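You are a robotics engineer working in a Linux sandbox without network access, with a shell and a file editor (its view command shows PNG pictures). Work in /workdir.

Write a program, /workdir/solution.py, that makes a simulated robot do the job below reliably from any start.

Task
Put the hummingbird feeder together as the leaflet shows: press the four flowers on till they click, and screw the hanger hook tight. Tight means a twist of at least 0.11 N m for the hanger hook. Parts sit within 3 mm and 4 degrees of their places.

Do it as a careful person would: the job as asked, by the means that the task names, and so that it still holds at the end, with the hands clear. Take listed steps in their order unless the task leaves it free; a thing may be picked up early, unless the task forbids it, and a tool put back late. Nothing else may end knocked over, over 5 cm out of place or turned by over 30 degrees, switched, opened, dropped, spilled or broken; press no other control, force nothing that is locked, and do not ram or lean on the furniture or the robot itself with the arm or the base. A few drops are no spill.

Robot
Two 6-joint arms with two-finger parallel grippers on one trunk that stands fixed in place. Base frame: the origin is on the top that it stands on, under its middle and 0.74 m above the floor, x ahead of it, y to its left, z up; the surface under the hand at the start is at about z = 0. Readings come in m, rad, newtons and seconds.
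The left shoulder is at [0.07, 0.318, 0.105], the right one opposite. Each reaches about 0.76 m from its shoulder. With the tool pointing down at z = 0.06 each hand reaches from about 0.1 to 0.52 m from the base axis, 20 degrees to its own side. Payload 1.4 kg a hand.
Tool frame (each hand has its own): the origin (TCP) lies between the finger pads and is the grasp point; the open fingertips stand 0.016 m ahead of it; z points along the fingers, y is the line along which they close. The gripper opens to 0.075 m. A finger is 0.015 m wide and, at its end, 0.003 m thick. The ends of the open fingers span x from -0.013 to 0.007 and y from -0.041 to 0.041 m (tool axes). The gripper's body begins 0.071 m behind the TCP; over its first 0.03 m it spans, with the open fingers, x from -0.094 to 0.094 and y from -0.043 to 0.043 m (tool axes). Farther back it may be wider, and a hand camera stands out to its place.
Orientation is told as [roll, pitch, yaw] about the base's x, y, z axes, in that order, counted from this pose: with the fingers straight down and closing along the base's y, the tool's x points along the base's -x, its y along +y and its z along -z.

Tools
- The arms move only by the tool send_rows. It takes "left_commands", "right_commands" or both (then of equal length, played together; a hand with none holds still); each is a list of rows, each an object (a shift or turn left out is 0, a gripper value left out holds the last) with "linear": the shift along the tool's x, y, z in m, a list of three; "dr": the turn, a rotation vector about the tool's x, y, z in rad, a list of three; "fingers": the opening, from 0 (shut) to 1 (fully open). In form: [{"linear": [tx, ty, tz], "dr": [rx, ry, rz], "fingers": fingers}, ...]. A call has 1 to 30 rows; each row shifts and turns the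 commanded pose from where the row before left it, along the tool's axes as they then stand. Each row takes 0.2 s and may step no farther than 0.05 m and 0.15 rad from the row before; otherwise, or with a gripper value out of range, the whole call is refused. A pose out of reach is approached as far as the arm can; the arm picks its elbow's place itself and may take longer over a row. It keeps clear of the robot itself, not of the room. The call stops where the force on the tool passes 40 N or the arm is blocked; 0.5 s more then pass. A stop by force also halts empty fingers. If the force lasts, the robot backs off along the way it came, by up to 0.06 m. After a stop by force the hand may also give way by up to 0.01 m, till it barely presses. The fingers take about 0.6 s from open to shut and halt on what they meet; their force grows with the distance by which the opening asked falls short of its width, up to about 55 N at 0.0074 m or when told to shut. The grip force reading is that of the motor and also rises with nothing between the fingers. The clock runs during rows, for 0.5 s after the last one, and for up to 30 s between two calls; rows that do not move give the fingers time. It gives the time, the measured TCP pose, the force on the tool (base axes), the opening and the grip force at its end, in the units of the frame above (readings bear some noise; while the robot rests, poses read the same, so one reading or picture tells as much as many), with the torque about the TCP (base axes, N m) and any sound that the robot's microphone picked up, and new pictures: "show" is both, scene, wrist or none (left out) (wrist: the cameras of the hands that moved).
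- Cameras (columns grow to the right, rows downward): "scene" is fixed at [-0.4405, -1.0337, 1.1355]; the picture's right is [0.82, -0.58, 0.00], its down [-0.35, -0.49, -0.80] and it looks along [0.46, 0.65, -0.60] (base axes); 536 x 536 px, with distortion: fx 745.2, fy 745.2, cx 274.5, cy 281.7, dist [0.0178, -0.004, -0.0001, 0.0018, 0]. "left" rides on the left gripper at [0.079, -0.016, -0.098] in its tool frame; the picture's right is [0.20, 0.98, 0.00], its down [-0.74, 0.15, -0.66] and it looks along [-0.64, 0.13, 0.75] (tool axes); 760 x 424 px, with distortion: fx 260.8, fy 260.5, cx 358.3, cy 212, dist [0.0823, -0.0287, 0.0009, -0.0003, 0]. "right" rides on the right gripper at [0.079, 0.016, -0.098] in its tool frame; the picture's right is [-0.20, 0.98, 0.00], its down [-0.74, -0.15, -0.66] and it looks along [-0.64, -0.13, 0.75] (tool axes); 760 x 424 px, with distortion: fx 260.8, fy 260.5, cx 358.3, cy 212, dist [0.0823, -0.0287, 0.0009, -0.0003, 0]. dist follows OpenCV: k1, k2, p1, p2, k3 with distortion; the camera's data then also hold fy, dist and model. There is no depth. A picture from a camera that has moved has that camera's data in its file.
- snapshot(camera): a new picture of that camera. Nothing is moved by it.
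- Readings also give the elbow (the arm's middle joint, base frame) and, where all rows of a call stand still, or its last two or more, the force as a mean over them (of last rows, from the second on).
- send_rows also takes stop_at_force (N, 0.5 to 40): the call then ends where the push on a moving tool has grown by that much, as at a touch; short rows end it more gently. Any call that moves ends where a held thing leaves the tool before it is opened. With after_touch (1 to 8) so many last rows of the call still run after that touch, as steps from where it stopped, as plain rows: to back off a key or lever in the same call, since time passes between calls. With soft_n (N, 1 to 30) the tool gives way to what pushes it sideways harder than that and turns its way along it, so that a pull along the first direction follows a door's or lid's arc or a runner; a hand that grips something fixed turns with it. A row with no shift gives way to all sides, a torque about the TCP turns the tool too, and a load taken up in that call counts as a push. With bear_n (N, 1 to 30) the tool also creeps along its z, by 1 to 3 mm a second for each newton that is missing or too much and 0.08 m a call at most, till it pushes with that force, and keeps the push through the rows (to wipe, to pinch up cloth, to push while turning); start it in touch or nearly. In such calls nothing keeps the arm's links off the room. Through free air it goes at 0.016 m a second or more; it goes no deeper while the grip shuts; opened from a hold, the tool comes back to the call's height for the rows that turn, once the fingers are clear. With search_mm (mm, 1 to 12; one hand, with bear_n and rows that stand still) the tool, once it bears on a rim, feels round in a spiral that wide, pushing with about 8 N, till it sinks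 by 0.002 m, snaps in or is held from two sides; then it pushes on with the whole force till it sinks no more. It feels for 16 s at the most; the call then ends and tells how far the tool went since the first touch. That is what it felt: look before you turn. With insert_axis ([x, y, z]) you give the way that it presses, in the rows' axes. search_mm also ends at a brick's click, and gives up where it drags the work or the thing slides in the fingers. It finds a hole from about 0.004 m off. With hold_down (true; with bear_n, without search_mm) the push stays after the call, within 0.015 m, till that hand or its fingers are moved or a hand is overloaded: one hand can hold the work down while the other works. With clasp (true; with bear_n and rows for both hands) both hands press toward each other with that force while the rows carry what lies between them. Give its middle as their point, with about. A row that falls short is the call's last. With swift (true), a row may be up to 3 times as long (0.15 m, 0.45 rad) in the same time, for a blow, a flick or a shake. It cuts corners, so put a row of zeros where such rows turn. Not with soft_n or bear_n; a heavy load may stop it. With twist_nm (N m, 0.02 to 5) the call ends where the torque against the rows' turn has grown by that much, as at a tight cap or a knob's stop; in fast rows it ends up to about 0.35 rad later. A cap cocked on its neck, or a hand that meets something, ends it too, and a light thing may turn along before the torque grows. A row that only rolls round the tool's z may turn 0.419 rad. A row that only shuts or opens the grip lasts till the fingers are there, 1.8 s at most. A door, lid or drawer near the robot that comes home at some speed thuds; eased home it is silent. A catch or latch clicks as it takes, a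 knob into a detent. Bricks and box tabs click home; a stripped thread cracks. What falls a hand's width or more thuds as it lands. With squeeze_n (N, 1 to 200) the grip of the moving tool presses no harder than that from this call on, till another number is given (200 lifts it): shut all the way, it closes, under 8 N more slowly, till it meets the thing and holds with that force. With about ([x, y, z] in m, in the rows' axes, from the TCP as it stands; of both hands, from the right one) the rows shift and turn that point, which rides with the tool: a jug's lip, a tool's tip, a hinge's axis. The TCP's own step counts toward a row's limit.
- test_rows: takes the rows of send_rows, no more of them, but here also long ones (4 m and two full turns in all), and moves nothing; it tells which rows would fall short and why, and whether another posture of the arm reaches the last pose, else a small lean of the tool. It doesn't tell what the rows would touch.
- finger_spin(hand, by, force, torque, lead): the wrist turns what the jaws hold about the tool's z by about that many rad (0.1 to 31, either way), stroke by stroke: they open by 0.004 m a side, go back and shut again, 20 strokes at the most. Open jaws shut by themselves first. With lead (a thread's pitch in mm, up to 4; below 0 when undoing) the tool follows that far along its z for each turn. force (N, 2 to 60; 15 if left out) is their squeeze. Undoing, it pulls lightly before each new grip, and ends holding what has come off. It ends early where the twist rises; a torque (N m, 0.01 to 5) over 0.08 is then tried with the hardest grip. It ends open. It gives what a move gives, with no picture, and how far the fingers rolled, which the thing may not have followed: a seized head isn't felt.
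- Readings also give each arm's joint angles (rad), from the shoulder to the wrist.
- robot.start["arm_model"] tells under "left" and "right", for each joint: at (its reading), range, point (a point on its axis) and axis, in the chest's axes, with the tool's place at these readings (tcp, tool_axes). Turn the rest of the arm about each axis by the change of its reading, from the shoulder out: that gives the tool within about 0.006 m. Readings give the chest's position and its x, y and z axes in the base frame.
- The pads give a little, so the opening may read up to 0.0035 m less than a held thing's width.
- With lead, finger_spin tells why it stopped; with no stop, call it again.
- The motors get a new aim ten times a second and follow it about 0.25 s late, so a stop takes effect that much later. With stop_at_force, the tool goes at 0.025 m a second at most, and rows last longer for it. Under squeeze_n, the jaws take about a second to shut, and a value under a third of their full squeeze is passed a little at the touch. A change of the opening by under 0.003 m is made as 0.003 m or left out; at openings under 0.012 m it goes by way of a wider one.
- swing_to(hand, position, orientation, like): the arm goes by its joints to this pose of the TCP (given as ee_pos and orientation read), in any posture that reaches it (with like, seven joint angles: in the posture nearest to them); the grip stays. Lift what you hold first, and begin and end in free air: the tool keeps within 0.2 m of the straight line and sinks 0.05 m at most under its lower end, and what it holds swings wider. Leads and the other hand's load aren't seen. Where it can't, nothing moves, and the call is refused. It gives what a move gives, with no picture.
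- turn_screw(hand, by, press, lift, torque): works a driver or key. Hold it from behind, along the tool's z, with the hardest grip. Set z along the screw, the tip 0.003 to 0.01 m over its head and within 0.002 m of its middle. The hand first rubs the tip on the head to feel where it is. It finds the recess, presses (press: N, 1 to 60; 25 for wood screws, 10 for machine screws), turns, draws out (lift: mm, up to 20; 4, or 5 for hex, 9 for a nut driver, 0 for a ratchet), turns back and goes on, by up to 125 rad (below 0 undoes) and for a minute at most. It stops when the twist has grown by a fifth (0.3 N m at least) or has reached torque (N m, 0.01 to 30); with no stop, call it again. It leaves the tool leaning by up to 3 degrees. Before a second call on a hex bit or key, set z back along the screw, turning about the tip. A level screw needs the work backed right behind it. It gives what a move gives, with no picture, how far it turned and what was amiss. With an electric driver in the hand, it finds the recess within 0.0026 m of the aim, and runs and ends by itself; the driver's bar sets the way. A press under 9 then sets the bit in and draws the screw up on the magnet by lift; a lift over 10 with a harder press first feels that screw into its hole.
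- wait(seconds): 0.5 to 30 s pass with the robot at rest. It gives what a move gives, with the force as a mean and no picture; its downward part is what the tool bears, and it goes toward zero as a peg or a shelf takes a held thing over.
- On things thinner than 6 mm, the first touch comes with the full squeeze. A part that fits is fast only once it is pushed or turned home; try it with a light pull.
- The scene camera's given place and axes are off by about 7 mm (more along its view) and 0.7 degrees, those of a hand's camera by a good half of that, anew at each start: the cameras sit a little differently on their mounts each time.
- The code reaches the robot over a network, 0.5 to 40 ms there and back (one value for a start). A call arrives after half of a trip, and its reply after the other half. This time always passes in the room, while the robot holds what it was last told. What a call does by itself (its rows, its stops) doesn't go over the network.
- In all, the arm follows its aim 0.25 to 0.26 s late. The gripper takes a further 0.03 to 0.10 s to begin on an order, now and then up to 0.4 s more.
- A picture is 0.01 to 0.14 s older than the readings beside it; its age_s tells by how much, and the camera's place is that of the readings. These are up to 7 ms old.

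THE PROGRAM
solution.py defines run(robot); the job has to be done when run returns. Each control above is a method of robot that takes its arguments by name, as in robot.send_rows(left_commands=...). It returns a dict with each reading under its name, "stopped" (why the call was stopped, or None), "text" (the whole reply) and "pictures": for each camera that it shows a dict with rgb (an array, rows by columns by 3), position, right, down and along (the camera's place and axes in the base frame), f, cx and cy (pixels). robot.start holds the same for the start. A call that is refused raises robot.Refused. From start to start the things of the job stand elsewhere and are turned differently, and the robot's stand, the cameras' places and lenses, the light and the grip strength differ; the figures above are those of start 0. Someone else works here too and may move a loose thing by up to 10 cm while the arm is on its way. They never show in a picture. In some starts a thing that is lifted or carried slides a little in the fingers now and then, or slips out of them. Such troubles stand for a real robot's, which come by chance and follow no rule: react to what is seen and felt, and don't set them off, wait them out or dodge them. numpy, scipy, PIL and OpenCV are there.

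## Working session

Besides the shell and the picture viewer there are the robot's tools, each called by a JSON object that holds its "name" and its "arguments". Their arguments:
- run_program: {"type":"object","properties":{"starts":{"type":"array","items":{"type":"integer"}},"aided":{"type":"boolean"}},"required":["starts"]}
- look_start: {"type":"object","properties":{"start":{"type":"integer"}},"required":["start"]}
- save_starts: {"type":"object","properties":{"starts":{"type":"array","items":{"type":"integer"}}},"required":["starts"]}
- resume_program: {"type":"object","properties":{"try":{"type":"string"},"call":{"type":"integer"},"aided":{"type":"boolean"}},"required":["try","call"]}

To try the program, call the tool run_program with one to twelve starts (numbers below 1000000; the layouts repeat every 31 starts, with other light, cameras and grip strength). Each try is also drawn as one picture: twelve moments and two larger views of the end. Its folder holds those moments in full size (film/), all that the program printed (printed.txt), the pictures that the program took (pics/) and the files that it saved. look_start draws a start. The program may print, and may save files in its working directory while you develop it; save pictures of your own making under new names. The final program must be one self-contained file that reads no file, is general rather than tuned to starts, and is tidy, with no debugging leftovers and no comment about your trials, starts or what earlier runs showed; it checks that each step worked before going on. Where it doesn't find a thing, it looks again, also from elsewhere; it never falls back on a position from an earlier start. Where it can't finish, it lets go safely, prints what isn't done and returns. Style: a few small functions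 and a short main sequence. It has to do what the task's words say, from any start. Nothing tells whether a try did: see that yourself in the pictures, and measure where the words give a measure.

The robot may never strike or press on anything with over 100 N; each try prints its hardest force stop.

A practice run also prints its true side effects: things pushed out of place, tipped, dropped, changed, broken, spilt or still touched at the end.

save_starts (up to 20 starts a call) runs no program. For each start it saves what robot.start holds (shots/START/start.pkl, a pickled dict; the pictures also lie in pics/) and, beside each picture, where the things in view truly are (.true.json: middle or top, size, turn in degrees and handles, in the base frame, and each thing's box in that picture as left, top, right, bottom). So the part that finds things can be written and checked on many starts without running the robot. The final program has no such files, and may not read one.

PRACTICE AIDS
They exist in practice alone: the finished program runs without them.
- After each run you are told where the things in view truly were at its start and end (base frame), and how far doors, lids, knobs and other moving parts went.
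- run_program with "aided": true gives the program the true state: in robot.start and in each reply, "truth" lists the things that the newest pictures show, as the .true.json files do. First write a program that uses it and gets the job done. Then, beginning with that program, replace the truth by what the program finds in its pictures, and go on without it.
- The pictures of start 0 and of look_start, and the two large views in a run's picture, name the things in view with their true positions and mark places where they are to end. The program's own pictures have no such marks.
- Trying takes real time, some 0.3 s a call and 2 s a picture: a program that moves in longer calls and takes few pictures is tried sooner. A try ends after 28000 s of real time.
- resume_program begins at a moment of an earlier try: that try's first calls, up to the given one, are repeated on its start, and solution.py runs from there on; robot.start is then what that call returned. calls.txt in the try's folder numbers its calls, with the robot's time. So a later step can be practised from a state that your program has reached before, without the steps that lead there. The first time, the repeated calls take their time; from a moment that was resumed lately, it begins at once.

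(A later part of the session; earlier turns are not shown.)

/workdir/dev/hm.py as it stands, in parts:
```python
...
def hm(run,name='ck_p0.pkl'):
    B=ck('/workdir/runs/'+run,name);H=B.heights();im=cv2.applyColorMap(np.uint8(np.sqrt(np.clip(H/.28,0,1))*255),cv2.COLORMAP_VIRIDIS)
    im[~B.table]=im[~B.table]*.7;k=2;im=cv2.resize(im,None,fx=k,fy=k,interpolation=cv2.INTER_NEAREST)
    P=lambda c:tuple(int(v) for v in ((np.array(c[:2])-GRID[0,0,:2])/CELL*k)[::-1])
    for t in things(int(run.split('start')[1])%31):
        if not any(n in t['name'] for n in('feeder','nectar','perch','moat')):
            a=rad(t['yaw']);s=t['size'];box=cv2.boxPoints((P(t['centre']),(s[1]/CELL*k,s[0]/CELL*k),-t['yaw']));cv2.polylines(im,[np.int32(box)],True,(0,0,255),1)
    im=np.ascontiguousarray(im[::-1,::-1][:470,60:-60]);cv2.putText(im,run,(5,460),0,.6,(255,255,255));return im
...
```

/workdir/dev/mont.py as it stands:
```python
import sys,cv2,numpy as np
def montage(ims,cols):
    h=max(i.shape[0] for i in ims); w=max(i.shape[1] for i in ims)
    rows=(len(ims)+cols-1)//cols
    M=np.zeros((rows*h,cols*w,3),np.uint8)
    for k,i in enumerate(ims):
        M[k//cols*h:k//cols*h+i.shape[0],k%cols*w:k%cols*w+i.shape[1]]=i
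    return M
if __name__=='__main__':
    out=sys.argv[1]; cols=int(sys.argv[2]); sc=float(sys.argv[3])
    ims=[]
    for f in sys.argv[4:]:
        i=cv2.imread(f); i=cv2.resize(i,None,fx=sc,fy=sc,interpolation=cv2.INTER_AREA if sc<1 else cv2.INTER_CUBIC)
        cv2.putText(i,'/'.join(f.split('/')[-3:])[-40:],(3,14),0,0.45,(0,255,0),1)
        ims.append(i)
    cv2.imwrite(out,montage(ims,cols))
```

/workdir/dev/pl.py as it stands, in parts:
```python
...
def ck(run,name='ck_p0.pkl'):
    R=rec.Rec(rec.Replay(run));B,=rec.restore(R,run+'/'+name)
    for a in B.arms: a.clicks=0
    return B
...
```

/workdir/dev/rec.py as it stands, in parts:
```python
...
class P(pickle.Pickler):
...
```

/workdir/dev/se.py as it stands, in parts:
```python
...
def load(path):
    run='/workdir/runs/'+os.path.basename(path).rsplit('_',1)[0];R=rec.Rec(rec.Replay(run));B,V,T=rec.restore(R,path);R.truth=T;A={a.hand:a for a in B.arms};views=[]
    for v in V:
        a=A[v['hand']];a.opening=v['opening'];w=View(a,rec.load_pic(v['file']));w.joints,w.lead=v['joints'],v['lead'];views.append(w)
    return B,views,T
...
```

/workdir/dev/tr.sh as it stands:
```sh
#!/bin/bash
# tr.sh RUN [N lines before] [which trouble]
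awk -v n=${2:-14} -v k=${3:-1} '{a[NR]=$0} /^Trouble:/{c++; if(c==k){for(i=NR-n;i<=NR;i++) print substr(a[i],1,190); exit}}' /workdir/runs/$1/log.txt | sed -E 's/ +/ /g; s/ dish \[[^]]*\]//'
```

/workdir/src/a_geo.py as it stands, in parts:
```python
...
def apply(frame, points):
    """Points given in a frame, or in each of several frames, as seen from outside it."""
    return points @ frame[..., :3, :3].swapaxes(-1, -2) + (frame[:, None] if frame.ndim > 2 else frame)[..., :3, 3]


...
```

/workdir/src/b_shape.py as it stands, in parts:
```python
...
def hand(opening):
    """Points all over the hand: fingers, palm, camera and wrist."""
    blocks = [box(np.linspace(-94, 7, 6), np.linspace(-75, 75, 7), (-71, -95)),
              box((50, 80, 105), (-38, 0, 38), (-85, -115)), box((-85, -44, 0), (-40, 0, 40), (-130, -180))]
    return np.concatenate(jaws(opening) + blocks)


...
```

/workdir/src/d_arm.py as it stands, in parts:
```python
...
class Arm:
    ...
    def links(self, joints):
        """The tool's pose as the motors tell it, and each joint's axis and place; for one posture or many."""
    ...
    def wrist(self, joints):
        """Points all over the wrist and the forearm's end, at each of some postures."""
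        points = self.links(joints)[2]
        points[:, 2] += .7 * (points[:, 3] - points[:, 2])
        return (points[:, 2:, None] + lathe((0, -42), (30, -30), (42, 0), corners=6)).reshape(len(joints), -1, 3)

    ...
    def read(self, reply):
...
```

```bash
cd /workdir; cat dev/pl.py; grep -A26 Traceback runs/032_start66/log.txt | head -30 | grep -v "\^\|~"; awk '/checkpoint p7/{c++} c==2' runs/032_start66/log.txt | head -24 | cut -c1-200; grep -B12 Traceback runs/032_start73/log.txt | cut -c1-200;  awk '/checkpoint p7/{c++} c==2' runs/032_start73/log.txt | head -12 | cut -c1-200
```

```text
"""offline plans for the hook at first checkpoints"""
import sys,glob,time,os;sys.path.insert(0,'/workdir/dev')
import rec
C=rec.build();from core import *
def ck(run,name='ck_p0.pkl'):
    R=rec.Rec(rec.Replay(run));B,=rec.restore(R,run+'/'+name)
    for a in B.arms: a.clicks=0
    return B
def show(p,h):
    if not p.arm: return 'none'
    along=apply(inv(h.pose),apply(p.grasp,PADS))[2]
    return f"{p.arm.hand[0]} c{p.cost:.2f} p{np.degrees(p.pitch):.0f} g{p.grip.gape*1e3:.0f} s{along*1e3:.0f} z{apply(p.grasp,PADS)[2]*1e3:.0f} skew{np.degrees(wrap(bearing(p.grasp[:,1])+rad(90)-bearing(h.pose[:,2]),np.pi)):.0f} el{p.arm.reach(p.grasp)[2]:.2f}"
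def one(run):
    B=ck(run);H=[p for p in B.parts if p.shape is HOOK]
    if not H: return run+' no hook'
    h=H[0];t=time.process_time();a=B.plan_shift(h);t1=time.process_time();b=B.plan_shift(h,True);t2=time.process_time()
    return f"{os.path.basename(run)} r{min(norm(centre(h)[:2]-a.base[:2]) for a in B.arms):.2f} shift {show(a,h)} ({t1-t:.1f}s) | stand {show(b,h)} ({t2-t1:.1f}s)"
if __name__=='__main__':
    import multiprocessing as mp
    with mp.Pool(2) as P:
        for l in P.imap(one,[r for a in sys.argv[1:] for r in sorted(glob.glob(f'/workdir/runs/{a}')) if os.path.exists(r+'/ck_p0.pkl')]): print(l,flush=True)
Traceback (most recent call last):
  File "/tmp/core_96490.py", line 1599, in attempt
    step(bench)
  File "/tmp/core_96490.py", line 1591, in assemble
    fit_on(bench, shape)
  File "/tmp/core_96490.py", line 1484, in fit_on
    arm, seat = offer(bench, part)
  File "/tmp/core_96490.py", line 1446, in offer
    look(bench, arm, feeder, goal(TIP + CLEAR))
  File "/tmp/core_96490.py", line 1227, in look
    for view in outlooks(bench, arm, part, tool):
  File "/tmp/core_96490.py", line 1220, in outlooks
    for joints in filter(arm.allows, bench.vantages(arm, part, tool)):
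  File "/tmp/core_96490.py", line 1149, in vantages
    return arm.reach(tools[np.argsort(costs)[:min(3, np.isfinite(costs).sum())]])
  File "/tmp/core_96490.py", line 468, in reach
    joints = self.invert(self.model, goals, guess)
  File "/tmp/core_96490.py", line 454, in invert
    if abs(miss).max() < 2e-5:
--
Traceback (most recent call last):
  File "/tmp/core_96490.py", line 1599, in attempt
== checkpoint p7 call 721 t 1042 cpu 91 real 1481
 awkward 0.0
 take hanger hook right cost 0.58 pitch 10 [ 1.13  0.09  1.81  1.09  1.44 -0.99] 0.045
   vantage [0. 0. 0.] -0.94
   spot hanger hook 0.91 0.91 [-1.7  1.9 -1.7]
  [731 1065s] down 28 e[ 0.7 -0.2 -0.4] 0.3d f[0 1 3] w44.9 
  [732 1066s] down 14 e[ 0.2 -0.   1. ] 0.4d f[1 0 3] w44.9 
  [733 1068s] down 0 e[0.5 0.7 2.6] 0.4d f[ 2 -1  3] w44.9 
  [734 1069s] shut e[-0.3  0.6  2. ] 0.6d f[ 0 -1  5] w3.3 | true z 0 tilt 0
   held 0.99 [ -0.2  -0.6   0.3   9.  -19.6  15.1]
   vantage [-0.04 -0.12  0.  ] inf
Traceback (most recent call last):
  File "/tmp/core_96490.py", line 1599, in attempt
    step(bench)
    ~~~~^^^^^^^
  File "/tmp/core_96490.py", line 1591, in assemble
    fit_on(bench, shape)
    ~~~~~~^^^^^^^^^^^^^^
  File "/tmp/core_96490.py", line 1484, in fit_on
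    arm, seat = offer(bench, part)
                ~~~~~^^^^^^^^^^^^^
  File "/tmp/core_96490.py", line 1446, in offer
    look(bench, arm, feeder, goal(TIP + CLEAR))
    ~~~~^^^^^^^^^^^^^^^^^^^^^^^^^^^^^^^^^^^^^^^
Traceback (most recent call last):
== checkpoint p7 call 541 t 819 cpu 93 real 1201
 awkward 0.0
 take hanger hook left cost 0.64 pitch 20 [-0.62 -0.11  2.03  0.87  1.71  0.47] 0.045
   vantage [0. 0. 0.] -0.97
   spot hanger hook 0.95 0.95 [ 1.4  3.1 -2.3]
  [551 835s] down 28 e[ 0.4 -1.   2.2] 0.1d f[ 0 -1  4] w44.9 
  [552 836s] down 14 e[-0.3 -0.8  1.5] 0.4d f[ 1 -2  3] w44.9 
  [553 838s] down 0 e[ 0.1 -0.1  1.5] 0.4d f[ 0 -1  3] w44.9 
  [554 839s] shut e[-0.2  0.4  0.4] 0.1d f[-1 -3  3] w3.4 | true z 0 tilt 0
   held 0.98 [  0.   -0.1   0.5 -27.3 -23.8 -88.6]
   vantage [ 0.04 -0.12  0.  ] -0.68
   held 0.81 [ 0.1  0.  -0.2 -1.2  2.6 -5.8]
```

```bash
cd /workdir; f(){ sed -E 's/ +/ /g; s/ dish \[[^]]*\]//' | cut -c1-150; }; awk '/checkpoint p0/{c++} /checkpoint p1/{exit} c==2' runs/032_start66/log.txt | grep -v "down [0-9][0-9]" | f | head -70
```

```text
== checkpoint p0 call 159 t 264 cpu 47 real 488
 awkward 0.0
 take perch ring right cost 1.07 pitch 0 [-0.03 -0.36 2.54 0.92 1.59 1.12] 0.021
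 vantage [0.04 0.06 0.04] -0.69
 spot perch ring 0.86 0.86 [-2.1 1.4 18.1]
 [170 302s] down 0 e[ 0.3 -0.2 1.4] 0.2d f[ 0 -2 4] w21.1 
 [171 303s] shut e[-0. -0.5 0.4] 0.1d f[-1 -2 4] w4.6 | true z 16 tilt 2 off [0 1] t0
 held 0.23 [-3.9 1.7 -0.7 23.7 44. 79.7]
 [177 309s] down 8 e[-0.4 0.2 1.1] 0.3d f[-2 -1 2] w5.0 | true z 24 tilt 1 off [-1 1] t0
 [178 310s] down 0 e[-0.4 -0.1 1.5] 0.4d f[-1 1 6] w5.0 | true z 17 tilt 1 off [-1 1] t0
 take perch ring right cost 2.01 pitch 0 [-0.14 -0.05 2.3 0.84 1.59 0.27] 0.021
 vantage [0.04 0. 0.04] -0.72
 spot perch ring 0.88 0.88 [ 3.2 -4.5 16.8]
 [191 326s] down 0 e[ 0.6 0.5 -0.3] 0.0d f[-1 -2 4] w21.1 
 [192 327s] shut e[ 1.4 1.1 -1.1] 0.5d f[-2 -2 4] w4.0 | true z 15 tilt 4 off [0 0] t0
 held 0.06 [-2.4 3.1 -0.2 8.4 0.6 76.5]
 [197 333s] down 0 e[-0.7 -1.4 0.8] 0.3d f[ 0 -1 5] w4.3 | true z 15 tilt 3 off [0 0] t0
 take perch ring right cost 3.04 pitch 0 [-0.16 -0.04 2.3 0.84 1.59 0.32] 0.021
 vantage [0.04 0. 0.04] -0.72
 spot perch ring 0.9 0.9 [ 6.6 -2.5 15.7]
 [211 347s] down 0 e[ 0.6 -0.6 -0.5] 0.4d f[0 1 3] w21.1 
 [212 348s] shut e[ 1.1 -1.4 -1.5] 0.5d f[0 1 5] w4.3 | true z 16 tilt 3 off [-1 0] t0
 held 0.04 [ -1.2 2.2 -0.2 15.5 17.8 139.9]
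 [219 356s] down 7 e[ 0.5 -0.2 0.4] 0.6d f[1 0 2] w4.3 | true z 24 tilt 2 off [0 0] t0
 [220 357s] down 0 e[ 0.5 -0.5 0.7] 0.2d f[-1 0 4] w4.3 | true z 17 tilt 2 off [ 0 -1] t0
 take perch ring right cost 4.97 pitch -10 [ 0.65 0.21 2.05 0.77 1.75 -1.9 ] 0.021
 vantage [ 0.04 -0.06 0.04] -0.61
 spot perch ring 0.0 0.19 [ 2.7 -7.9 1.7]
 spot perch ring 0.0 0.22 [ 4.6 -3. 4.2]
 spot perch ring 0.93 0.93 [ 6.3 -5.6 14.8]
 [243 386s] down 0 e[ 0.7 -0.6 -0.1] 0.4d f[-1 0 5] w20.8 
 [244 387s] shut e[ 0.9 -0.8 -0.4] 0.7d f[-1 -1 4] w5.0 | true z 16 tilt 3 off [ 1 -1] t0
 held 0.11 [ -5.2 1.2 -0.6 -35.3 -10.4 202.9]
 [250 394s] down 8 e[-0.5 1.9 -1.5] 0.5d f[0 0 3] w5.0 | true z 23 tilt 2 off [1 0] t0
 [251 395s] down 0 e[-0.6 0.3 -0.6] 0.4d f[-1 1 5] w5.0 | true z 16 tilt 2 off [1 0] t0
 take perch ring right cost 6.46 pitch 0 [-0.17 -0.08 2.33 0.85 1.59 0.54] 0.021
 vantage [0.04 0. 0.04] -0.71
 spot perch ring 0.88 0.88 [-4.3 5.5 15.9]
 [265 416s] down 0 e[ 0.2 -0.6 0.4] 0.5d f[0 0 4] w21.1 
 [266 417s] shut e[ 0.6 -0.5 -1. ] 0.4d f[-2 0 4] w4.6 | true z 16 tilt 2 off [0 0] t0
 held 0.15 [ -4.4 1.5 -1. 21.4 33. 105. ]
 [271 423s] down 7 e[-0.9 -0.9 -0.1] 0.5d f[-1 1 4] w4.6 | true z 23 tilt 1 off [-1 -1] t0
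 [272 424s] down 0 e[-1.2 -0.2 0.7] 0.6d f[ 1 -1 5] w4.6 | true z 17 tilt 1 off [-1 0] t0
 take perch ring right cost 8.31 pitch 10 [-0.13 -0.01 2.24 0.69 1.58 -0.06] 0.021
 vantage [ 0.08 -0.06 0. ] -0.8
 spot perch ring 0.9 0.9 [ 3.2 -3.8 13. ]
 [285 442s] down 0 e[ 0.6 1.2 -0.6] 0.2d f[-1 0 4] w20.8 
 [286 442s] shut e[ 0.3 1. -1.1] 0.1d f[0 0 4] w4.3 | true z 17 tilt 1 off [-1 1] t0
 held 0.2 [-3.7 2.4 -0.7 19.3 67. 3.9]
 [293 450s] down 7 e[-0.6 -0.2 0.1] 0.1d f[0 0 3] w4.3 | true z 25 tilt 1 off [-1 0] t0
 [294 451s] down 0 e[-0.3 -0.4 0.4] 0.2d f[-1 0 3] w4.3 | true z 18 tilt 1 off [0 0] t0
 take perch ring right cost 9.24 pitch -10 [ 0.55 0.33 1.89 0.85 1.76 -1.71] 0.021
 vantage [0.04 0. 0.04] -0.7
 spot perch ring 0.9 0.9 [ 3.4 -0.8 15.3]
 [308 469s] down 0 e[-0. 0.4 1.4] 0.4d f[-1 0 3] w20.5 
 [309 470s] shut e[0.9 0.3 1.2] 0.4d f[-1 0 4] w5.0 | true z 17 tilt 1 off [ 1 -1] t0
 held 0.9 [ -4.4 -1.1 -3.6 -12.4 16.9 56.1]
 vantage [0. 0. 0.] -0.79
 held 0.95 [ 0.2 -0.2 -0. 5.3 0.4 2.3]
 spot nectar dish 1.0 1.0 [25. -8.5 -3.7]
 held 0.97 [-0.1 -0. 0.1 1.9 -0.1 1.6]
 spot nectar dish 0.95 0.95 [-1.9 -0.1 -0.9]
 [326 489s] down 6 e[-1.3 -0.2 -0.4] 0.5d f[ 0 -1 3] w4.6 | true z 22 tilt 1 off [-1 0] t0
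 [327 491s] down -4 e[ 0.8 -0.9 4.4] 0.5d f[0 1 5] w4.6 | true z 17 tilt 1 off [1 0] t0
 placed perch ring 0.9 [ 2.2 -0.4 -0. ] tilt [-0.6 -0. ]
 spot feeder 0.9 0.9 [ 0.2 0. -1.2]
 [335 499s] done e[0. 0. 0.] 0.0d f[ 2 2 -2] w74.9 | true z 18 tilt 0 off [ 1 -1] t0
```

```bash
cd /workdir; dev/tr.sh 032_start71 10 1; echo; dev/tr.sh 032_start64 7 3;  echo; dev/tr.sh 032_start70 7 2; echo; dev/tr.sh 032_start64 22 2; echo;  dev/tr.sh 032_start63 10 1; echo; dev/tr.sh 032_start67 12 2
```

```text
 barred [ 2.04 -0.41 2.52 0.75 1.83 0.77]
 take feeder flower left cost 1.98 pitch 10 [ 2.02 -0.25 2.41 0.98 1.42 -1.58] 0.05
 barred [ 2.02 -0.25 2.41 0.98 1.42 -1.58]
 take feeder flower left cost 1.99 pitch 10 [ 1.94 -0.26 2.42 0.8 1.66 0.44] 0.05
 barred [ 1.94 -0.26 2.42 0.8 1.66 0.44]
 take feeder flower left cost 2.06 pitch 30 [ 1.69 -0.33 2.49 0.88 1.07 -1.35] 0.05
 barred [ 1.69 -0.33 2.49 0.88 1.07 -1.35]
 take feeder flower right cost 2.24 pitch 20 [ 1.71 0.69 1.27 1.16 1.21 -1.71] 0.05
 vantage [0. 0. 0.] -0.84
['right hand out of reach, approached as far as the arm can: row 19 (row 19: the arm would meet the other arm; short by 0.008 m and 0.017 rad)']
Trouble: the right arm was stopped: out of reach.

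 spot feeder 0.84 0.84 [0.1 0.2 0.3]
 [412 656s] done e[0. 0. 0.] 0.0d f[ 0 0 -4] w75.0 | true z 35 tilt 0 off [0 0] t0
== checkpoint p2 call 412 t 656 cpu 80 real 960
 awkward 0.0
 take feeder flower left cost 1.35 pitch -10 [ 0.35 -0.26 2.51 1.05 1.45 0.56] 0.05
 vantage [0. 0. 0.] -0.95
["left hand out of reach, approached as far as the arm can: row 18 (row 18: the arm would meet the robot's body; short by 0.007 m and 0.087 rad)"]
Trouble: the left arm was stopped: out of reach.

 spot feeder 0.84 0.84 [-0. 0. 0.1]
 [403 571s] done e[0. 0. 0.] 0.0d f[ 1 -2 -4] w75.0 | true z 46 tilt 0 off [0 0] t0
== checkpoint p6 call 403 t 571 cpu 59 real 911
 awkward 0.0
 take ant moat left cost 1.95 pitch -10 [-0.28 -0.29 2.52 1.04 1.64 -0.59] 0.075
 vantage [0. 0. 0.] -0.95
["left hand out of reach, approached as far as the arm can: row 23 (row 23: the arm would meet the robot's body; short by 0.005 m and 0.07 rad)"]
Trouble: the left arm was stopped: out of reach.

found [('dish', 5.4), ('ring', 3.4), ('over', 6.9), ('ower', 7.3), ('ower', 3.5), ('ower', 3.0), ('ower', 2.5), ('moat', 2.4), ('hook', 1.1)]
; ring [ -5. -10.]; cover [-18. -10.]; lower [-7. -6.]; lower [-19. -8.]; lower [-16. -2.]; lower [-17. -6.]; moat [ 1. -14.]; hook [ -5. -10.]; 
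== checkpoint p0 call 147 t 248 cpu 43 real 445
 take hanger hook left cost 1.09 pitch 10 [-0.15 -0.03 2.26 0.91 1.4 -1.59] 0.024
 vantage [0. 0. 0.] -0.94
 spot perch ring 0.96 0.96 [ 2.1 -0.9 1.5]
 spot hanger hook 0.71 0.71 [ 1.9 -2.8 -3.4]
 [156 278s] down 28 e[1.6 0.8 0.8] 0.4d f[1 0 4] w24.4 
 [157 280s] down 14 e[-0.7 1.3 0.5] 0.4d f[ 0 -1 3] w24.4 
 [158 281s] down 0 e[-2.3 0.7 2. ] 0.5d f[0 0 6] w24.4 
 [159 282s] shut e[-1.3 0.6 1.3] 0.5d f[0 1 6] w2.9 | true z -4 tilt 88
 held 0.71 [ 0.9 -0.6 -0. -40.7 31.8 8.5]
 held 0.68 [ 1. -0.8 -0.7 -7. 6.4 6.9]
 [169 298s] down 22 e[-1.4 0.4 -0.6] 0.6d f[0 1 3] w2.9 | true z 28 tilt 87
 [170 299s] down 9 e[-0.4 0. -0.7] 0.4d f[-1 -1 2] w2.9 | true z 16 tilt 88
 [171 301s] down -3 e[ 0.2 -0.7 -0.4] 0.4d f[-1 0 2] w2.9 | true z 4 tilt 88
 awkward 5.8
 take nectar dish left cost 0.57 pitch 10 [ 1.15 -0.03 2. 1.01 1.58 0.06] 0.04
 vantage [0.04 0. 0. ] -0.86
 spot nectar dish 0.0 0 [ 0. -0. 0.]
 spot nectar dish 0.0 0 [0. 0. 0.]
 spot nectar dish 0.0 0 [-0. -0. -0.]
Trouble: the nectar dish is not where it was.

 spot perch ring 0.89 0.89 [-1.8 -1. 2.6]
 [72 127s] down 27 e[1.2 2.2 0.6] 0.7d f[-1 1 4] w21.4 
 [73 129s] down 14 e[-0.1 -1.9 0.7] 0.7d f[-1 2 3] w21.4 
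 [74 130s] down 0 e[-0.6 -2. 0.7] 0.5d f[ 1 -1 2] w21.4 
 [75 131s] shut e[-0.6 -1. 0.6] 0.3d f[ 0 -1 3] w0.0 | true z 0 tilt 0
 take perch ring left cost 1.28 pitch 0 [-0.12 0.22 2.01 0.89 1.58 0.26] 0.021
 vantage [0.08 0.06 0.04] -0.77
 spot perch ring 0.0 0.05 [ 3.6 -14.9 -0.2]
 spot perch ring 0.0 0.04 [ 8.6 -6.5 -0.4]
 spot perch ring 0.0 0.03 [ 8.6 -6.8 0.6]
Trouble: the perch ring is not where it was.

 [452 634s] shut e[0.8 0. 0.7] 0.2d f[1 0 4] w2.8 | true z -11 tilt 97
 held 0.71 [ 0.7 0.6 -1.1 -30.3 -2.9 19.9]
 held 0.87 [ 0.3 0. 0.1 10.5 6.1 -5.7]
 [460 648s] down 38 e[-0.5 -0.8 -2.2] 1.0d f[-1 2 2] w2.8 | true z 35 tilt 1
 [461 649s] down 24 e[ 0.3 -1.1 -1. ] 1.1d f[0 1 3] w2.8 | true z 22 tilt 0
 [462 651s] down 11 e[-0.5 -0.7 3.4] 0.4d f[ 1 -2 7] w2.8 | true z 14 tilt 0
 [463 652s] down -3 e[ 4.1 0.4 19.7] 2.8d f[-3 -7 19] w2.8 | true z 17 tilt 3
 take hanger hook left cost 0.66 pitch 20 [-1.06 -0.17 2.07 0.91 1.35 -0.6 ] 0.045
 vantage [0. 0. 0.] -0.97
 spot hanger hook 0.0 0 [-0. 0. 0.]
 spot hanger hook 0.0 0 [-0. 0. 0.]
 spot hanger hook 0.0 0.11 [ 1.4 -1.2 -0.4]
Trouble: the hanger hook is not where it was.
```

```bash
cd /workdir; f(){ sed -E 's/ +/ /g; s/ dish \[[^]]*\]//' | cut -c1-130; }; awk '/checkpoint p7/{c++} /checkpoint p8/{exit} c>=1' runs/032_start85/log.txt | grep -v "down [0-9][0-9]\|^found\|^    [a-z]* [a-z]* \[\|^    feeder \[" | f | head -75
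```

```text
== checkpoint p7 call 341 t 455 cpu 40 real 729
 awkward 0.7
 take hanger hook left cost 6.91 pitch 33 [-0.43 1.01 0.77 0.94 1.89 0.48] 0.024
 vantage [0.04 0.06 0.04] -0.82
 spot hanger hook 0.93 0.93 [ 4.1 11.3 -5.5]
Trouble: the hanger hook is out of reach.
== checkpoint trouble call 348 t 465 cpu 42 real 740
 hook [ 26. -20.]; 
== checkpoint p7 call 479 t 669 cpu 65 real 970
 awkward 0.7
 take hanger hook left cost 5.65 pitch 40 [-0.45 1.03 0.8 0.78 1.94 0.42] 0.024
 vantage [0.04 0.06 0. ] -0.85
 spot hanger hook 0.9 0.9 [ 1.6 3.9 -5.5]
 [490 703s] down 0 e[1.8 2.4 4.3] 0.4d f[-1 -1 3] w24.2 
 [491 704s] down -3 e[2.7 0. 6.8] 0.6d f[11 6 1] w24.2 
 [492 705s] shut e[5.5 1.2 9. ] 1.6d f[11 5 1] w0.0 | true z -11 tilt 97
 take hanger hook left cost 14.68 pitch 40 [-0.43 0.98 0.88 0.75 1.96 0.45] 0.024
 vantage [0.04 0.06 0. ] -0.85
 spot hanger hook 0.97 0.97 [0.5 1.6 0.1]
 [506 724s] shut e[ 4.2 1. 47.7] 1.8d f[-3 -3 0] w23.6 | true z -11 tilt 97
 take hanger hook left cost 16.61 pitch 40 [-0.48 0.91 1.03 0.58 1.71 0.11] 0.055
 vantage [0.04 0. 0. ] -0.88
 spot hanger hook 0.93 0.93 [ 0.8 -0.8 -0.7]
 [520 740s] shut e[ 3.5 2.8 34.1] 1.3d f[1 1 3] w54.4 | true z -11 tilt 97
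 take hanger hook left cost 19.02 pitch 40 [-0.54 0.91 1.03 0.58 1.43 -0.23] 0.055
 vantage [0.04 0. 0. ] -0.9
 spot hanger hook 0.93 0.93 [-1.5 -2.3 1. ]
 [533 754s] shut e[ 4.3 1.7 32.5] 1.2d f[1 0 3] w54.4 | true z -11 tilt 97
 take hanger hook left cost 13.03 pitch 40 [-0.42 0.99 0.86 0.77 1.97 0.48] 0.024
 vantage [0.04 0.06 0. ] -0.85
 spot hanger hook 0.92 0.92 [ 0.5 3.4 -0.7]
 [545 769s] shut e[ 4.5 1. 48.3] 1.7d f[-6 -4 0] w24.0 | true z -11 tilt 97
 take hanger hook left cost 21.30 pitch 40 [-0.41 0.94 0.96 0.73 1.98 0.49] 0.024
 vantage [0.04 0.06 0. ] -0.85
 spot hanger hook 0.95 0.95 [0.6 0.7 0.3]
 [557 784s] shut e[ 4.7 2.7 41.4] 1.8d f[ 1 -1 2] w24.4 | true z -11 tilt 97
 take hanger hook left cost 18.45 pitch 40 [-0.48 0.91 1.02 0.58 1.71 0.11] 0.055
 vantage [0.04 0. 0. ] -0.88
 spot hanger hook 0.94 0.94 [ 0.7 -2. -1.1]
 [570 799s] shut e[ 1.5 1.9 22. ] 0.9d f[2 1 5] w55.0 | true z -11 tilt 97
 take hanger hook left cost 23.66 pitch 40 [-0.54 0.91 1.03 0.58 1.43 -0.23] 0.055
 vantage [0.04 0. 0. ] -0.89
 spot hanger hook 0.91 0.91 [-1.2 -1.6 1.3]
 [585 815s] down 0 e[0.1 1.7 2.3] 0.7d f[2 0 3] w55.0 
 [586 816s] shut e[2.6 4.1 5.1] 1.6d f[-1 -2 3] w0.0 | true z -12 tilt 96
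Trouble: there is no way to take the hanger hook.
== checkpoint trouble call 588 t 819 cpu 81 real 1119
 hook [ 26. -23.]; 
== checkpoint p7 call 655 t 921 cpu 89 real 1224
 awkward 0.7
 take hanger hook left cost 7.00 pitch 40 [-0.42 0.98 0.87 0.78 2. 0.52] 0.024
 vantage [0.04 0.06 0. ] -0.84
 spot hanger hook 0.95 0.95 [ 2.2 8.7 -4.6]
 [667 946s] down 5 e[-0.7 1.2 1.8] 0.5d f[7 2 0] w23.6 
 [668 947s] down -3 e[-1. 1.8 1.7] 0.3d f[-1 0 4] w23.6 
 [669 948s] shut e[-0.8 1.6 -1.4] 0.3d f[0 0 4] w2.8 | true z -12 tilt 96
 held 0.9 [-0.7 1. -0.5 12.2 2.1 7.5]
 held 0.87 [ -0.1 0.5 0.4 4.2 0.4 -11.4]
 [680 965s] down -3 e[ 0. -0. -0.2] 0.4d f[0 2 4] w2.8 | true z -3 tilt 95
 take hanger hook left cost 0.23 pitch 33 [-0.6 -0.17 2.48 0.35 1.71 0.15] 0.024
 vantage [0. 0. 0.] -0.95
 spot hanger hook 0.9 0.9 [ -2.8 -4.2 -11.6]
 [693 981s] down 0 e[-0.3 -0.1 1.7] 0.6d f[0 1 3] w23.6 
 [694 982s] shut e[0. 0. 1.8] 0.7d f[-1 1 4] w2.8 | true z -11 tilt 97
 held 0.85 [-0.6 0.1 -0.9 -2.4 11.4 8.1]
 held 0.87 [ 1.1 0.1 0.1 1.6 13.8 -4.3]
 [707 1003s] down -3 e[-0.8 0.2 0.5] 0.4d f[0 0 4] w2.8 | true z 0 tilt 1
 take hanger hook left cost 0.74 pitch 20 [-0.59 -0.02 1.97 0.97 1.75 0.46] 0.045
 vantage [0. 0. 0.] -0.97
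 spot hanger hook 0.93 0.93 [ 0.2 1.4 -2.2]
 [720 1020s] down 0 e[0.2 0.6 1.3] 0.4d f[-1 1 4] w45.0 
 [721 1022s] shut e[0.1 0.8 1.2] 0.3d f[-1 1 6] w3.4 | true z 0 tilt 0
 held 0.99 [ -0.6 0.2 0.3 -12.9 -6.7 -40.4]
 vantage [0.08 0.06 0. ] -0.68
 held 0.93 [-0. -0.3 -0.4 28. 4.9 60.2]
```

```bash
cd /workdir; f(){ sed -E 's/ +/ /g; s/ dish \[[^]]*\]//' | cut -c1-120; }; awk '/checkpoint p2/{c++} /checkpoint p3/{exit} c>=1' runs/032_start75/log.txt | grep -v "down [0-9]" | f | head -50; cat dev/hm.py
```

```text
== checkpoint p2 call 173 t 274 cpu 30 real 470
 awkward 0.0
 take feeder flower left cost 0.32 pitch 0 [ 0.73 -0.16 2.4 0.92 1.6 -0.62] 0.05
 vantage [0. 0. 0.] -0.96
 spot feeder flower 0.95 0.95 [-1.4 1. -0.7]
 [188 299s] shut e[-0. -0.1 -0. ] 0.1d f[-1 1 3] w28.3 | true z 0 tilt 0
 held 0.94 [ 0.4 -0.3 0.2 7.4 1.7 -2.9]
 vantage [0. 0.06 0. ] -0.74
 held 0.97 [ 0.1 0.2 -0. -3.4 -13.7 28.9]
 spot feeder 0.71 0.71 [ 2.8 -2. 0.1]
 held 0.83 [ 0.2 -0.1 -0.2 -2. -6.8 -9. ]
 spot feeder 0.76 0.76 [-0.8 -1. 0.6]
 [205 321s] down -4 e[0.7 1.1 9.8] 0.5d f[ 5 -3 13] w28.3 | true z 53 tilt 1 off [2 3] t0
 held 0.84 [-0. -0.1 -0. 1.7 5.3 -4.7]
 spot feeder 0.77 0.77 [-0.6 0.6 -0.5]
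 [213 330s] down -4 e[-0.5 0.1 10.2] 0.3d f[ 1 1 12] w28.3 | true z 53 tilt 1 off [1 2] t0
 held 0.8 [ 0.1 0. -0.1 -0.1 -4.5 7. ]
 spot feeder 0.75 0.75 [ 0. 0.2 -0.1]
 [220 338s] down -4 e[ 0.3 -0. 10.5] 0.2d f[ 5 -1 14] w28.3 | true z 53 tilt 1 off [2 1] t0
 held 0.83 [ 0.1 -0. -0.2 -1.7 3.5 -9.9]
 spot feeder 0.78 0.78 [-0.2 -0.1 0.1]
 [227 345s] down -4 e[-0.5 0.3 10.3] 0.3d f[ 5 -2 14] w28.3 | true z 53 tilt 1 off [2 4] t0
 held 0.85 [ 0.1 -0.1 -0.1 0.3 -0.2 -1.3]
 spot feeder 0.76 0.76 [ 0.1 -0.2 -0. ]
 [234 353s] down -4 e[-0.4 0.8 10.5] 0.1d f[ 7 -1 14] w28.3 | true z 53 tilt 1 off [0 3] t0
 held 0.94 [ 0. 0. -0. 2.8 -1.3 8.5]
 spot feeder 0.75 0.75 [-0. -0.1 0.1]
 [241 360s] down -4 e[-1.3 0.1 10.5] 0.5d f[ 5 -2 14] w28.3 | true z 53 tilt 1 off [3 1] t0
 vantage [0. 0.06 0. ] -0.74
 held 0.85 [-0. 0. 0. -5.6 19.6 -3.9]
 spot feeder 0.7 0.7 [ 0.7 -0.1 -0.3]
 held 0.85 [ -0. 0. -0.1 1.4 -19.2 -3.4]
 spot feeder 0.78 0.78 [-0.8 -0.4 0.1]
 [256 379s] down -4 e[ 0. 0.8 10.8] 0.3d f[ 6 0 13] w28.3 | true z 53 tilt 1 off [1 6] t0
 held 0.82 [ 0.1 -0. -0. -4.9 3.6 -4.4]
 spot feeder 0.76 0.76 [-0.3 0.4 0.3]
 [265 389s] down -4 e[ 0.1 -0.5 4.5] 0.3d f[0 0 6] w28.3 | true z 47 tilt 1 off [0 0] t0
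 [266 390s] press 10 e[ 0.6 1.1 -0.4] 0.2d f[-1 -1 11] w28.3 | true z 47 tilt 1 off [0 0] t0
 [267 392s] press 16 e[ 0.3 1.2 -1.3] 0.3d f[-2 0 16] w28.3 | true z 47 tilt 1 off [0 0] t0
 [268 393s] press 21 e[ 0.3 0.9 -2.3] 0.3d f[ 0 0 22] w28.3 | true z 46 tilt 1 off [ 0 -1] t0 heard: snap
 spot feeder 0.7 0.7 [0.8 0.2 0.4]
 placed feeder flower 0.98 [-1.3 -0.8 -0.7] tilt [-0.7 0.8]
 spot feeder 0.68 0.68 [0.1 0. 0.3]
 [275 400s] done e[0. 0. 0.] 0.0d f[ 0 -2 -4] w75.0 | true z 46 tilt 0 off [ 0 -1] t0
import sys;sys.path.insert(0,'/workdir/dev')
from pl import *
from mont import montage
from lay import things
def hm(run,name='ck_p0.pkl'):
    B=ck('/workdir/runs/'+run,name);H=B.heights();im=cv2.applyColorMap(np.uint8(np.sqrt(np.clip(H/.28,0,1))*255),cv2.COLORMAP_VIRIDIS)
    im[~B.table]=im[~B.table]*.7;k=2;im=cv2.resize(im,None,fx=k,fy=k,interpolation=cv2.INTER_NEAREST)
    P=lambda c:tuple(int(v) for v in ((np.array(c[:2])-GRID[0,0,:2])/CELL*k)[::-1])
    for t in things(int(run.split('start')[1])%31):
        if not any(n in t['name'] for n in('feeder','nectar','perch','moat')):
            a=rad(t['yaw']);s=t['size'];box=cv2.boxPoints((P(t['centre']),(s[1]/CELL*k,s[0]/CELL*k),-t['yaw']));cv2.polylines(im,[np.int32(box)],True,(0,0,255),1)
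    im=np.ascontiguousarray(im[::-1,::-1][:470,60:-60]);cv2.putText(im,run,(5,460),0,.6,(255,255,255));return im
if __name__=='__main__': cv2.imwrite('/workdir/dev/a.png',montage([hm(r) for r in sys.argv[1:]],2))
```

```bash
cd /workdir; f(){ sed -E 's/ +/ /g; s/ dish \[[^]]*\]//' | cut -c1-130; }; grep -E "^  \[(48[89]|49[0-2]|50[0-6]|51[5-9]|520|54[0-5]|56[5-9]|66[0-9]) " runs/032_start85/log.txt | f; python - <<'E'
import sys;sys.path.insert(0,'/workdir/dev')
from hm import *
import glob
print(glob.glob('runs/032_start85/ck_p7*'),glob.glob('runs/032_start67/ck_p7*'))
cv2.imwrite('dev/a.png',montage([hm('032_start85'),hm('032_start85','ck_p7_479.pkl'),hm('032_start67'),hm('032_start67','ck_p7_437.pkl')],2))
E
```

```text
 [488 700s] down 31 e[-1.2 -3.7 2.4] 0.1d f[-6 -3 -3] w24.2 
 [489 702s] down 15 e[0.5 2.4 4.2] 0.8d f[-1 -1 2] w24.2 
 [490 703s] down 0 e[1.8 2.4 4.3] 0.4d f[-1 -1 3] w24.2 
 [491 704s] down -3 e[2.7 0. 6.8] 0.6d f[11 6 1] w24.2 
 [492 705s] shut e[5.5 1.2 9. ] 1.6d f[11 5 1] w0.0 | true z -11 tilt 97
 [505 723s] down 32 e[ 3.6 -1.1 15.3] 1.8d f[9 3 2] w23.6 
 [506 724s] down 37 e[ 4.2 1. 10.7] 1.8d f[-3 -3 0] w23.6 
 [506 724s] shut e[ 4.2 1. 47.7] 1.8d f[-3 -3 0] w23.6 | true z -11 tilt 97
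 [519 739s] down 27 e[2.6 1.9 9.4] 1.0d f[0 0 3] w54.4 
 [520 740s] down 27 e[3.5 2.8 7.4] 1.3d f[1 1 3] w54.4 
 [520 740s] shut e[ 3.5 2.8 34.1] 1.3d f[1 1 3] w54.4 | true z -11 tilt 97
 [544 768s] down 32 e[ 3.4 0.2 15.1] 1.7d f[9 3 3] w24.0 
 [545 769s] down 39 e[4.5 1. 9.4] 1.7d f[-6 -4 0] w24.0 
 [545 769s] shut e[ 4.5 1. 48.3] 1.7d f[-6 -4 0] w24.0 | true z -11 tilt 97
 [568 796s] down 26 e[2.1 1.5 7.7] 0.7d f[1 0 4] w55.0 
 [569 797s] down 24 e[2. 0.9 4.3] 0.8d f[1 1 3] w55.0 
 [664 942s] down 25 e[0.6 1.4 3.9] 0.4d f[1 2 3] w23.6 
 [665 943s] down 13 e[ 2.8 -0.6 7.8] 0.9d f[1 1 3] w23.6 
 [666 944s] down 13 e[ 2.5 -0.3 2.5] 0.6d f[ 1 -1 4] w23.6 
 [667 946s] down 5 e[-0.7 1.2 1.8] 0.5d f[7 2 0] w23.6 
 [668 947s] down -3 e[-1. 1.8 1.7] 0.3d f[-1 0 4] w23.6 
 [669 948s] shut e[-0.8 1.6 -1.4] 0.3d f[0 0 4] w2.8 | true z -12 tilt 96
['runs/032_start85/ck_p7.pkl', 'runs/032_start85/ck_p7_479.pkl', 'runs/032_start85/ck_p7_655.pkl'] ['runs/032_start67/ck_p7.pkl', 'runs/032_start67/ck_p7_437.pkl', 'runs/032_start67/ck_p7_546.pkl']
```

View /workdir/dev/a.png

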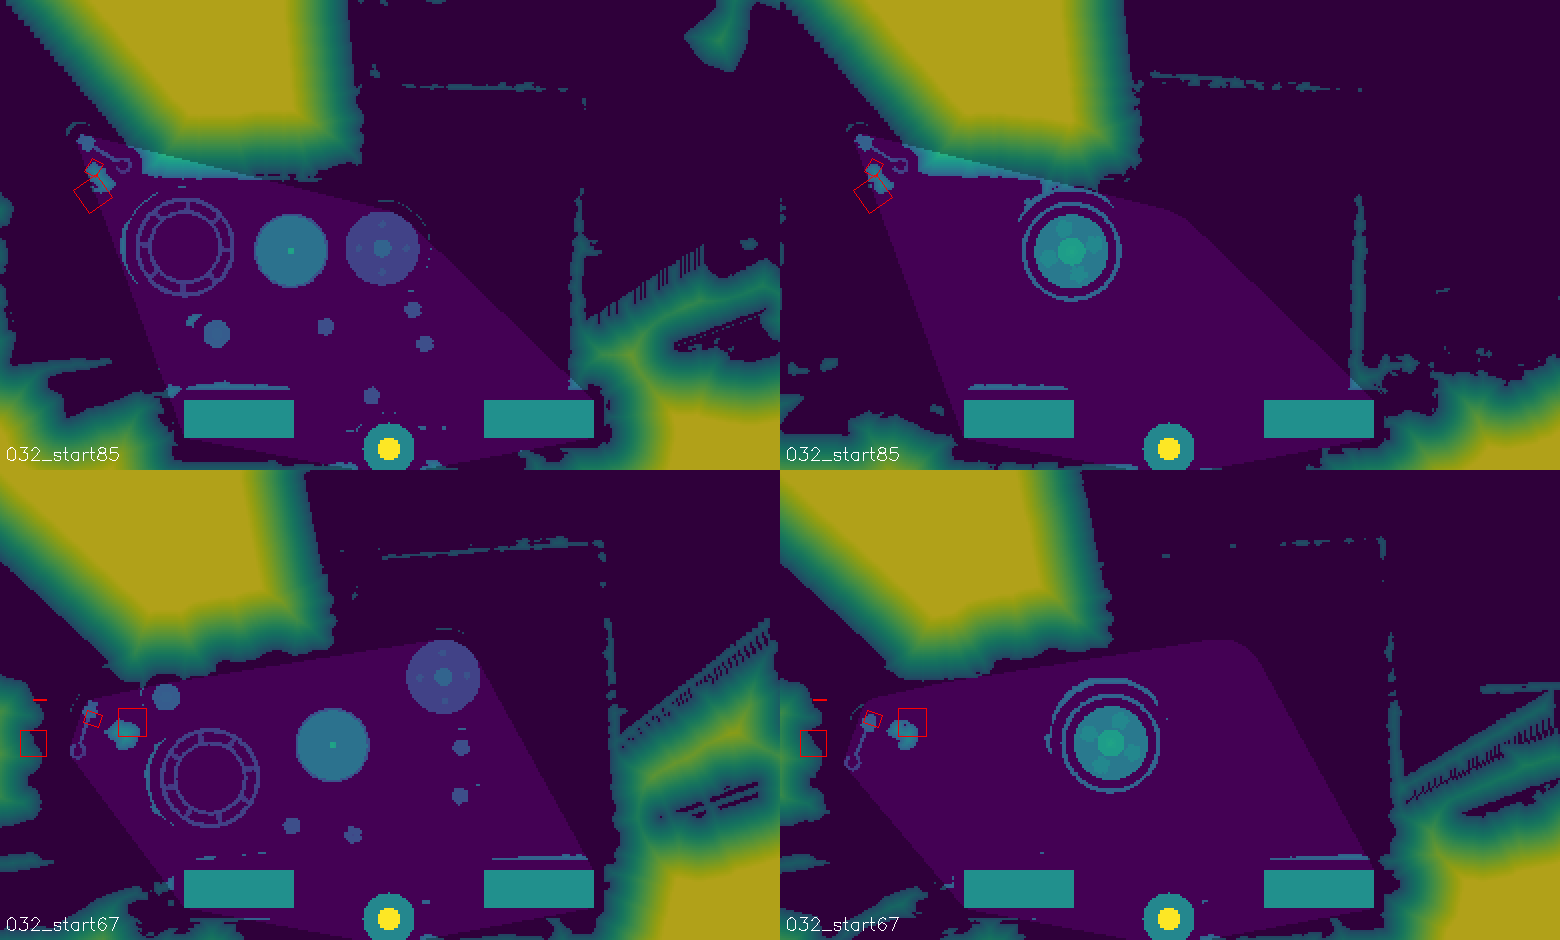

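```bash
cd /workdir; ls runs/032_start67/pics | grep png | awk -F_ '$1>440&&$1<500' | tr '\n' ' '; ls runs/032_start64/pics | grep png | awk -F_ '$1>150&&$1<200' | tr '\n' ' '; echo; python dev/calls.py 032_start67 456 470 "hanger hook" | cut -c1-220; cat dev/calls.py
```

```text
442_left.png 445_left.png 451_right.png 454_right.png 457_right.png 463_right.png 468_right.png 471_right.png 475_right.png 479_right.png 491_left.png 499_left.png 152_right.png 157_right.png 163_right.png 166_right.png 170_right.png 174_right.png 183_left.png 194_left.png 198_left.png 
456 send_rows left 5r t638.3 p[0.385 0.603 0.073] w0.0028 j[-0.87  0.55  1.36  1.04  1.   -1.28] | [0.378, 0.597, 0.053] t96
457 send_rows left 30r t644.8 p[0.212 0.514 0.095] w0.0028 j[-0.29  0.16  2.29  1.    2.56 -1.15] | [0.215, 0.52, 0.109] t4
458 wait right 0r t645.8 p[ 0.236 -0.353  0.278] w0.075 j[-0.29 -0.6   1.7   1.34  1.57  0.  ] | [0.215, 0.52, 0.109] t4
459 snapshot left 0r tNone | [0.215, 0.52, 0.109] t4
460 send_rows left 7r t647.8 p[0.213 0.509 0.078] w0.0028 j[-0.26  0.27  2.31  0.98  2.6  -1.05] | [0.217, 0.515, 0.094] t1
461 send_rows left 5r t649.3 p[0.213 0.51  0.065] w0.0028 j[-0.26  0.31  2.32  0.92  2.61 -1.05] | [0.217, 0.515, 0.081] t0
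462 send_rows left 5r t650.8 p[0.212 0.51  0.056] w0.0028 j[-0.27  0.34  2.34  0.88  2.61 -1.06] | [0.217, 0.516, 0.072] t0
463 send_rows left 6r t652.5 p[0.215 0.511 0.058] w0.0028 j[-0.26  0.36  2.34  0.87  2.66 -1.06] | [0.222, 0.516, 0.077] t3
464 send_rows left 1r t653.7 p[0.21  0.51  0.063] w0.0444 j[-0.26  0.36  2.35  0.92  2.67 -1.06] | [0.22, 0.615, 0.013] t90
465 send_rows left 11r t656.4 p[0.212 0.508 0.165] w0.0453 j[-0.24  0.1   2.17  1.37  2.67 -1.04] | [0.227, 0.623, 0.009] t97
466 test_rows left 7r tNoneevery row is in reach | [0.227, 0.623, 0.009] t97
467 test_rows left 7r tNoneevery row is in reach | [0.227, 0.623, 0.009] t97
468 test_rows left 7r tNoneevery row is in reach | [0.227, 0.623, 0.009] t97
469 test_rows left 7r tNoneevery row is in reach | [0.227, 0.623, 0.009] t97
470 send_rows left 30r t663.6 p[0.203 0.526 0.153] w0.075 j[-1.05 -0.18  1.88  1.12  1.35 -0.6 ] | [0.227, 0.623, 0.009] t97
"""python dev/calls.py RUN FIRST LAST [name]: short list of calls"""
import sys,pickle,numpy as np
S,L=pickle.load(open(f'/workdir/runs/{sys.argv[1]}/log.pkl','rb'));name=sys.argv[4] if len(sys.argv)>4 else None
for n in range(int(sys.argv[2]),int(sys.argv[3])+1):
    f,k,r=L[n-1];h=k.get('hand') or k.get('camera') or ('left' if 'left_commands' in k else 'right')
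    rows=k.get(h+'_commands',[]);o=f"{n} {f} {h} {len(rows)}r t{r.get('t')}"
    if h+'_ee_pos' in r: o+=f" p{np.round(r[h+'_ee_pos'],3)} w{r[h+'_grip_width']} j{np.round(np.array(r[h+'_joint angles'])[[0,1,3,4,5,6]],2)}"
    o+=' '.join(l[:260] for l in r['text'].split('\n') if not l.startswith(('left_','right_','chest','t:','left joints','right joints','truth')) and f!='snapshot')
    for t in r.get('truth') or []:
        if name and name in t['name']: o+=f" | {t['centre']} t{t['tilt']}"
    print(o)
```

```bash
cd /workdir; ls runs/032_start67/pics | grep png | awk -F_ '$1>480&&$1<540' | tr '\n' ' '; ls runs/032_start64/pics | grep png | awk -F_ '$1>180&&$1<235' | tr '\n' ' '; python - <<'E'
import sys;sys.path.insert(0,'/workdir/dev')
from pl import *
import pickle
B=ck('runs/032_start67','ck_p7_437.pkl');S,L=pickle.load(open('runs/032_start67/log.pkl','rb'));a=B.arms[0]
for n in (461,462,463):
    a.aim=None;a.read(L[n-1][2]);T=a.tool;P=apply(T,hand(.003));print(n,T.round(3)[:3],P[np.argsort(P[:,2])[:3]].round(3),a.links(a.joints)[2].round(3),a.wrist(a.joints[None])[0][:,2].min(),L[n-1][2]['left_contact_force'],L[n-1][2]['left_moment'])
print(a.limits,a.base)
for t in L[462][2]['truth']: print(t['name'],t['centre'],t['size'])
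E
```

```text
491_left.png 499_left.png 504_left.png 517_left.png 522_left.png 527_left.png 538_left.png 183_left.png 194_left.png 198_left.png 211_left.png 215_left.png 220_left.png 232_left.png 461 [[-0.243  0.853 -0.463  0.198]
 [ 0.378  0.522  0.764  0.515]
 [ 0.893  0.01  -0.449  0.07 ]] [[0.19  0.386 0.018]
 [0.211 0.4   0.018]
 [0.233 0.413 0.018]] [[0.06  0.3   0.064]
 [0.079 0.305 0.105]
 [0.157 0.326 0.356]
 [0.324 0.371 0.172]
 [0.33  0.373 0.089]
 [0.28  0.391 0.088]] 0.046007048688604425 [0.5, 0.7, 3.4] [-0.17, 0.04, 0.06]
462 [[-0.232  0.854 -0.465  0.197]
 [ 0.377  0.52   0.766  0.516]
 [ 0.896  0.003 -0.443  0.061]] [[0.188 0.387 0.008]
 [0.209 0.4   0.008]
 [0.23  0.413 0.008]] [[0.06  0.3   0.064]
 [0.079 0.305 0.105]
 [0.165 0.329 0.354]
 [0.322 0.372 0.162]
 [0.329 0.374 0.078]
 [0.279 0.392 0.078]] 0.03580659200731371 [1.0, -1.9, 7.3] [-0.61, -0.17, 0.07]
463 [[-0.195  0.869 -0.455  0.201]
 [ 0.355  0.495  0.793  0.517]
 [ 0.914 -0.007 -0.405  0.064]] [[0.317 0.465 0.006]
 [0.295 0.452 0.006]
 [0.273 0.44  0.006]] [[0.06  0.3   0.064]
 [0.079 0.305 0.105]
 [0.17  0.329 0.352]
 [0.324 0.369 0.156]
 [0.329 0.371 0.072]
 [0.28  0.39  0.074]] 0.030432819462691434 [-2.7, -7.0, 19.3] [-2.07, -1.22, -0.54]
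[[-2.58309  3.01942]
 [-1.53589  2.05949]
 [ 0.03491  3.05433]
 [-1.53589  1.53589]
 [ 0.03491  3.10669]
 [-2.05949  2.05949]] [0.0598 0.3    0.    ]
nectar dish [0.354, 0.099, 0.048] [0.145, 0.145, 0.096]
perch ring [0.356, 0.098, 0.024] [0.196, 0.196, 0.011]
feeder cover [0.355, 0.099, 0.05] [0.144, 0.144, 0.029]
ant moat [0.355, 0.099, 0.077] [0.051, 0.051, 0.026]
feeder flower [0.376, 0.142, 0.054] [0.03, 0.03, 0.016]
feeder flower [0.312, 0.12, 0.054] [0.03, 0.03, 0.016]
feeder flower [0.398, 0.078, 0.054] [0.03, 0.03, 0.016]
feeder flower [0.334, 0.055, 0.054] [0.03, 0.03, 0.016]
hanger hook [0.222, 0.516, 0.077] [0.031, 0.025, 0.117]
hook block [0.395, 0.515, 0.01] [0.056, 0.056, 0.02]
blue pot [0.265, 0.712, 0.037] [0.052, 0.052, 0.074]
purple pot [0.352, 0.712, 0.037] [0.052, 0.052, 0.074]
yellow plant label [0.441, 0.7, 0.03] [0.026, 0.002, 0.044]
pink pot [0.265, 0.8, 0.037] [0.052, 0.052, 0.074]
pink plant label [0.439, 0.74, 0.03] [0.026, 0.002, 0.044]
yellow pot [0.352, 0.8, 0.037] [0.052, 0.052, 0.074]
```

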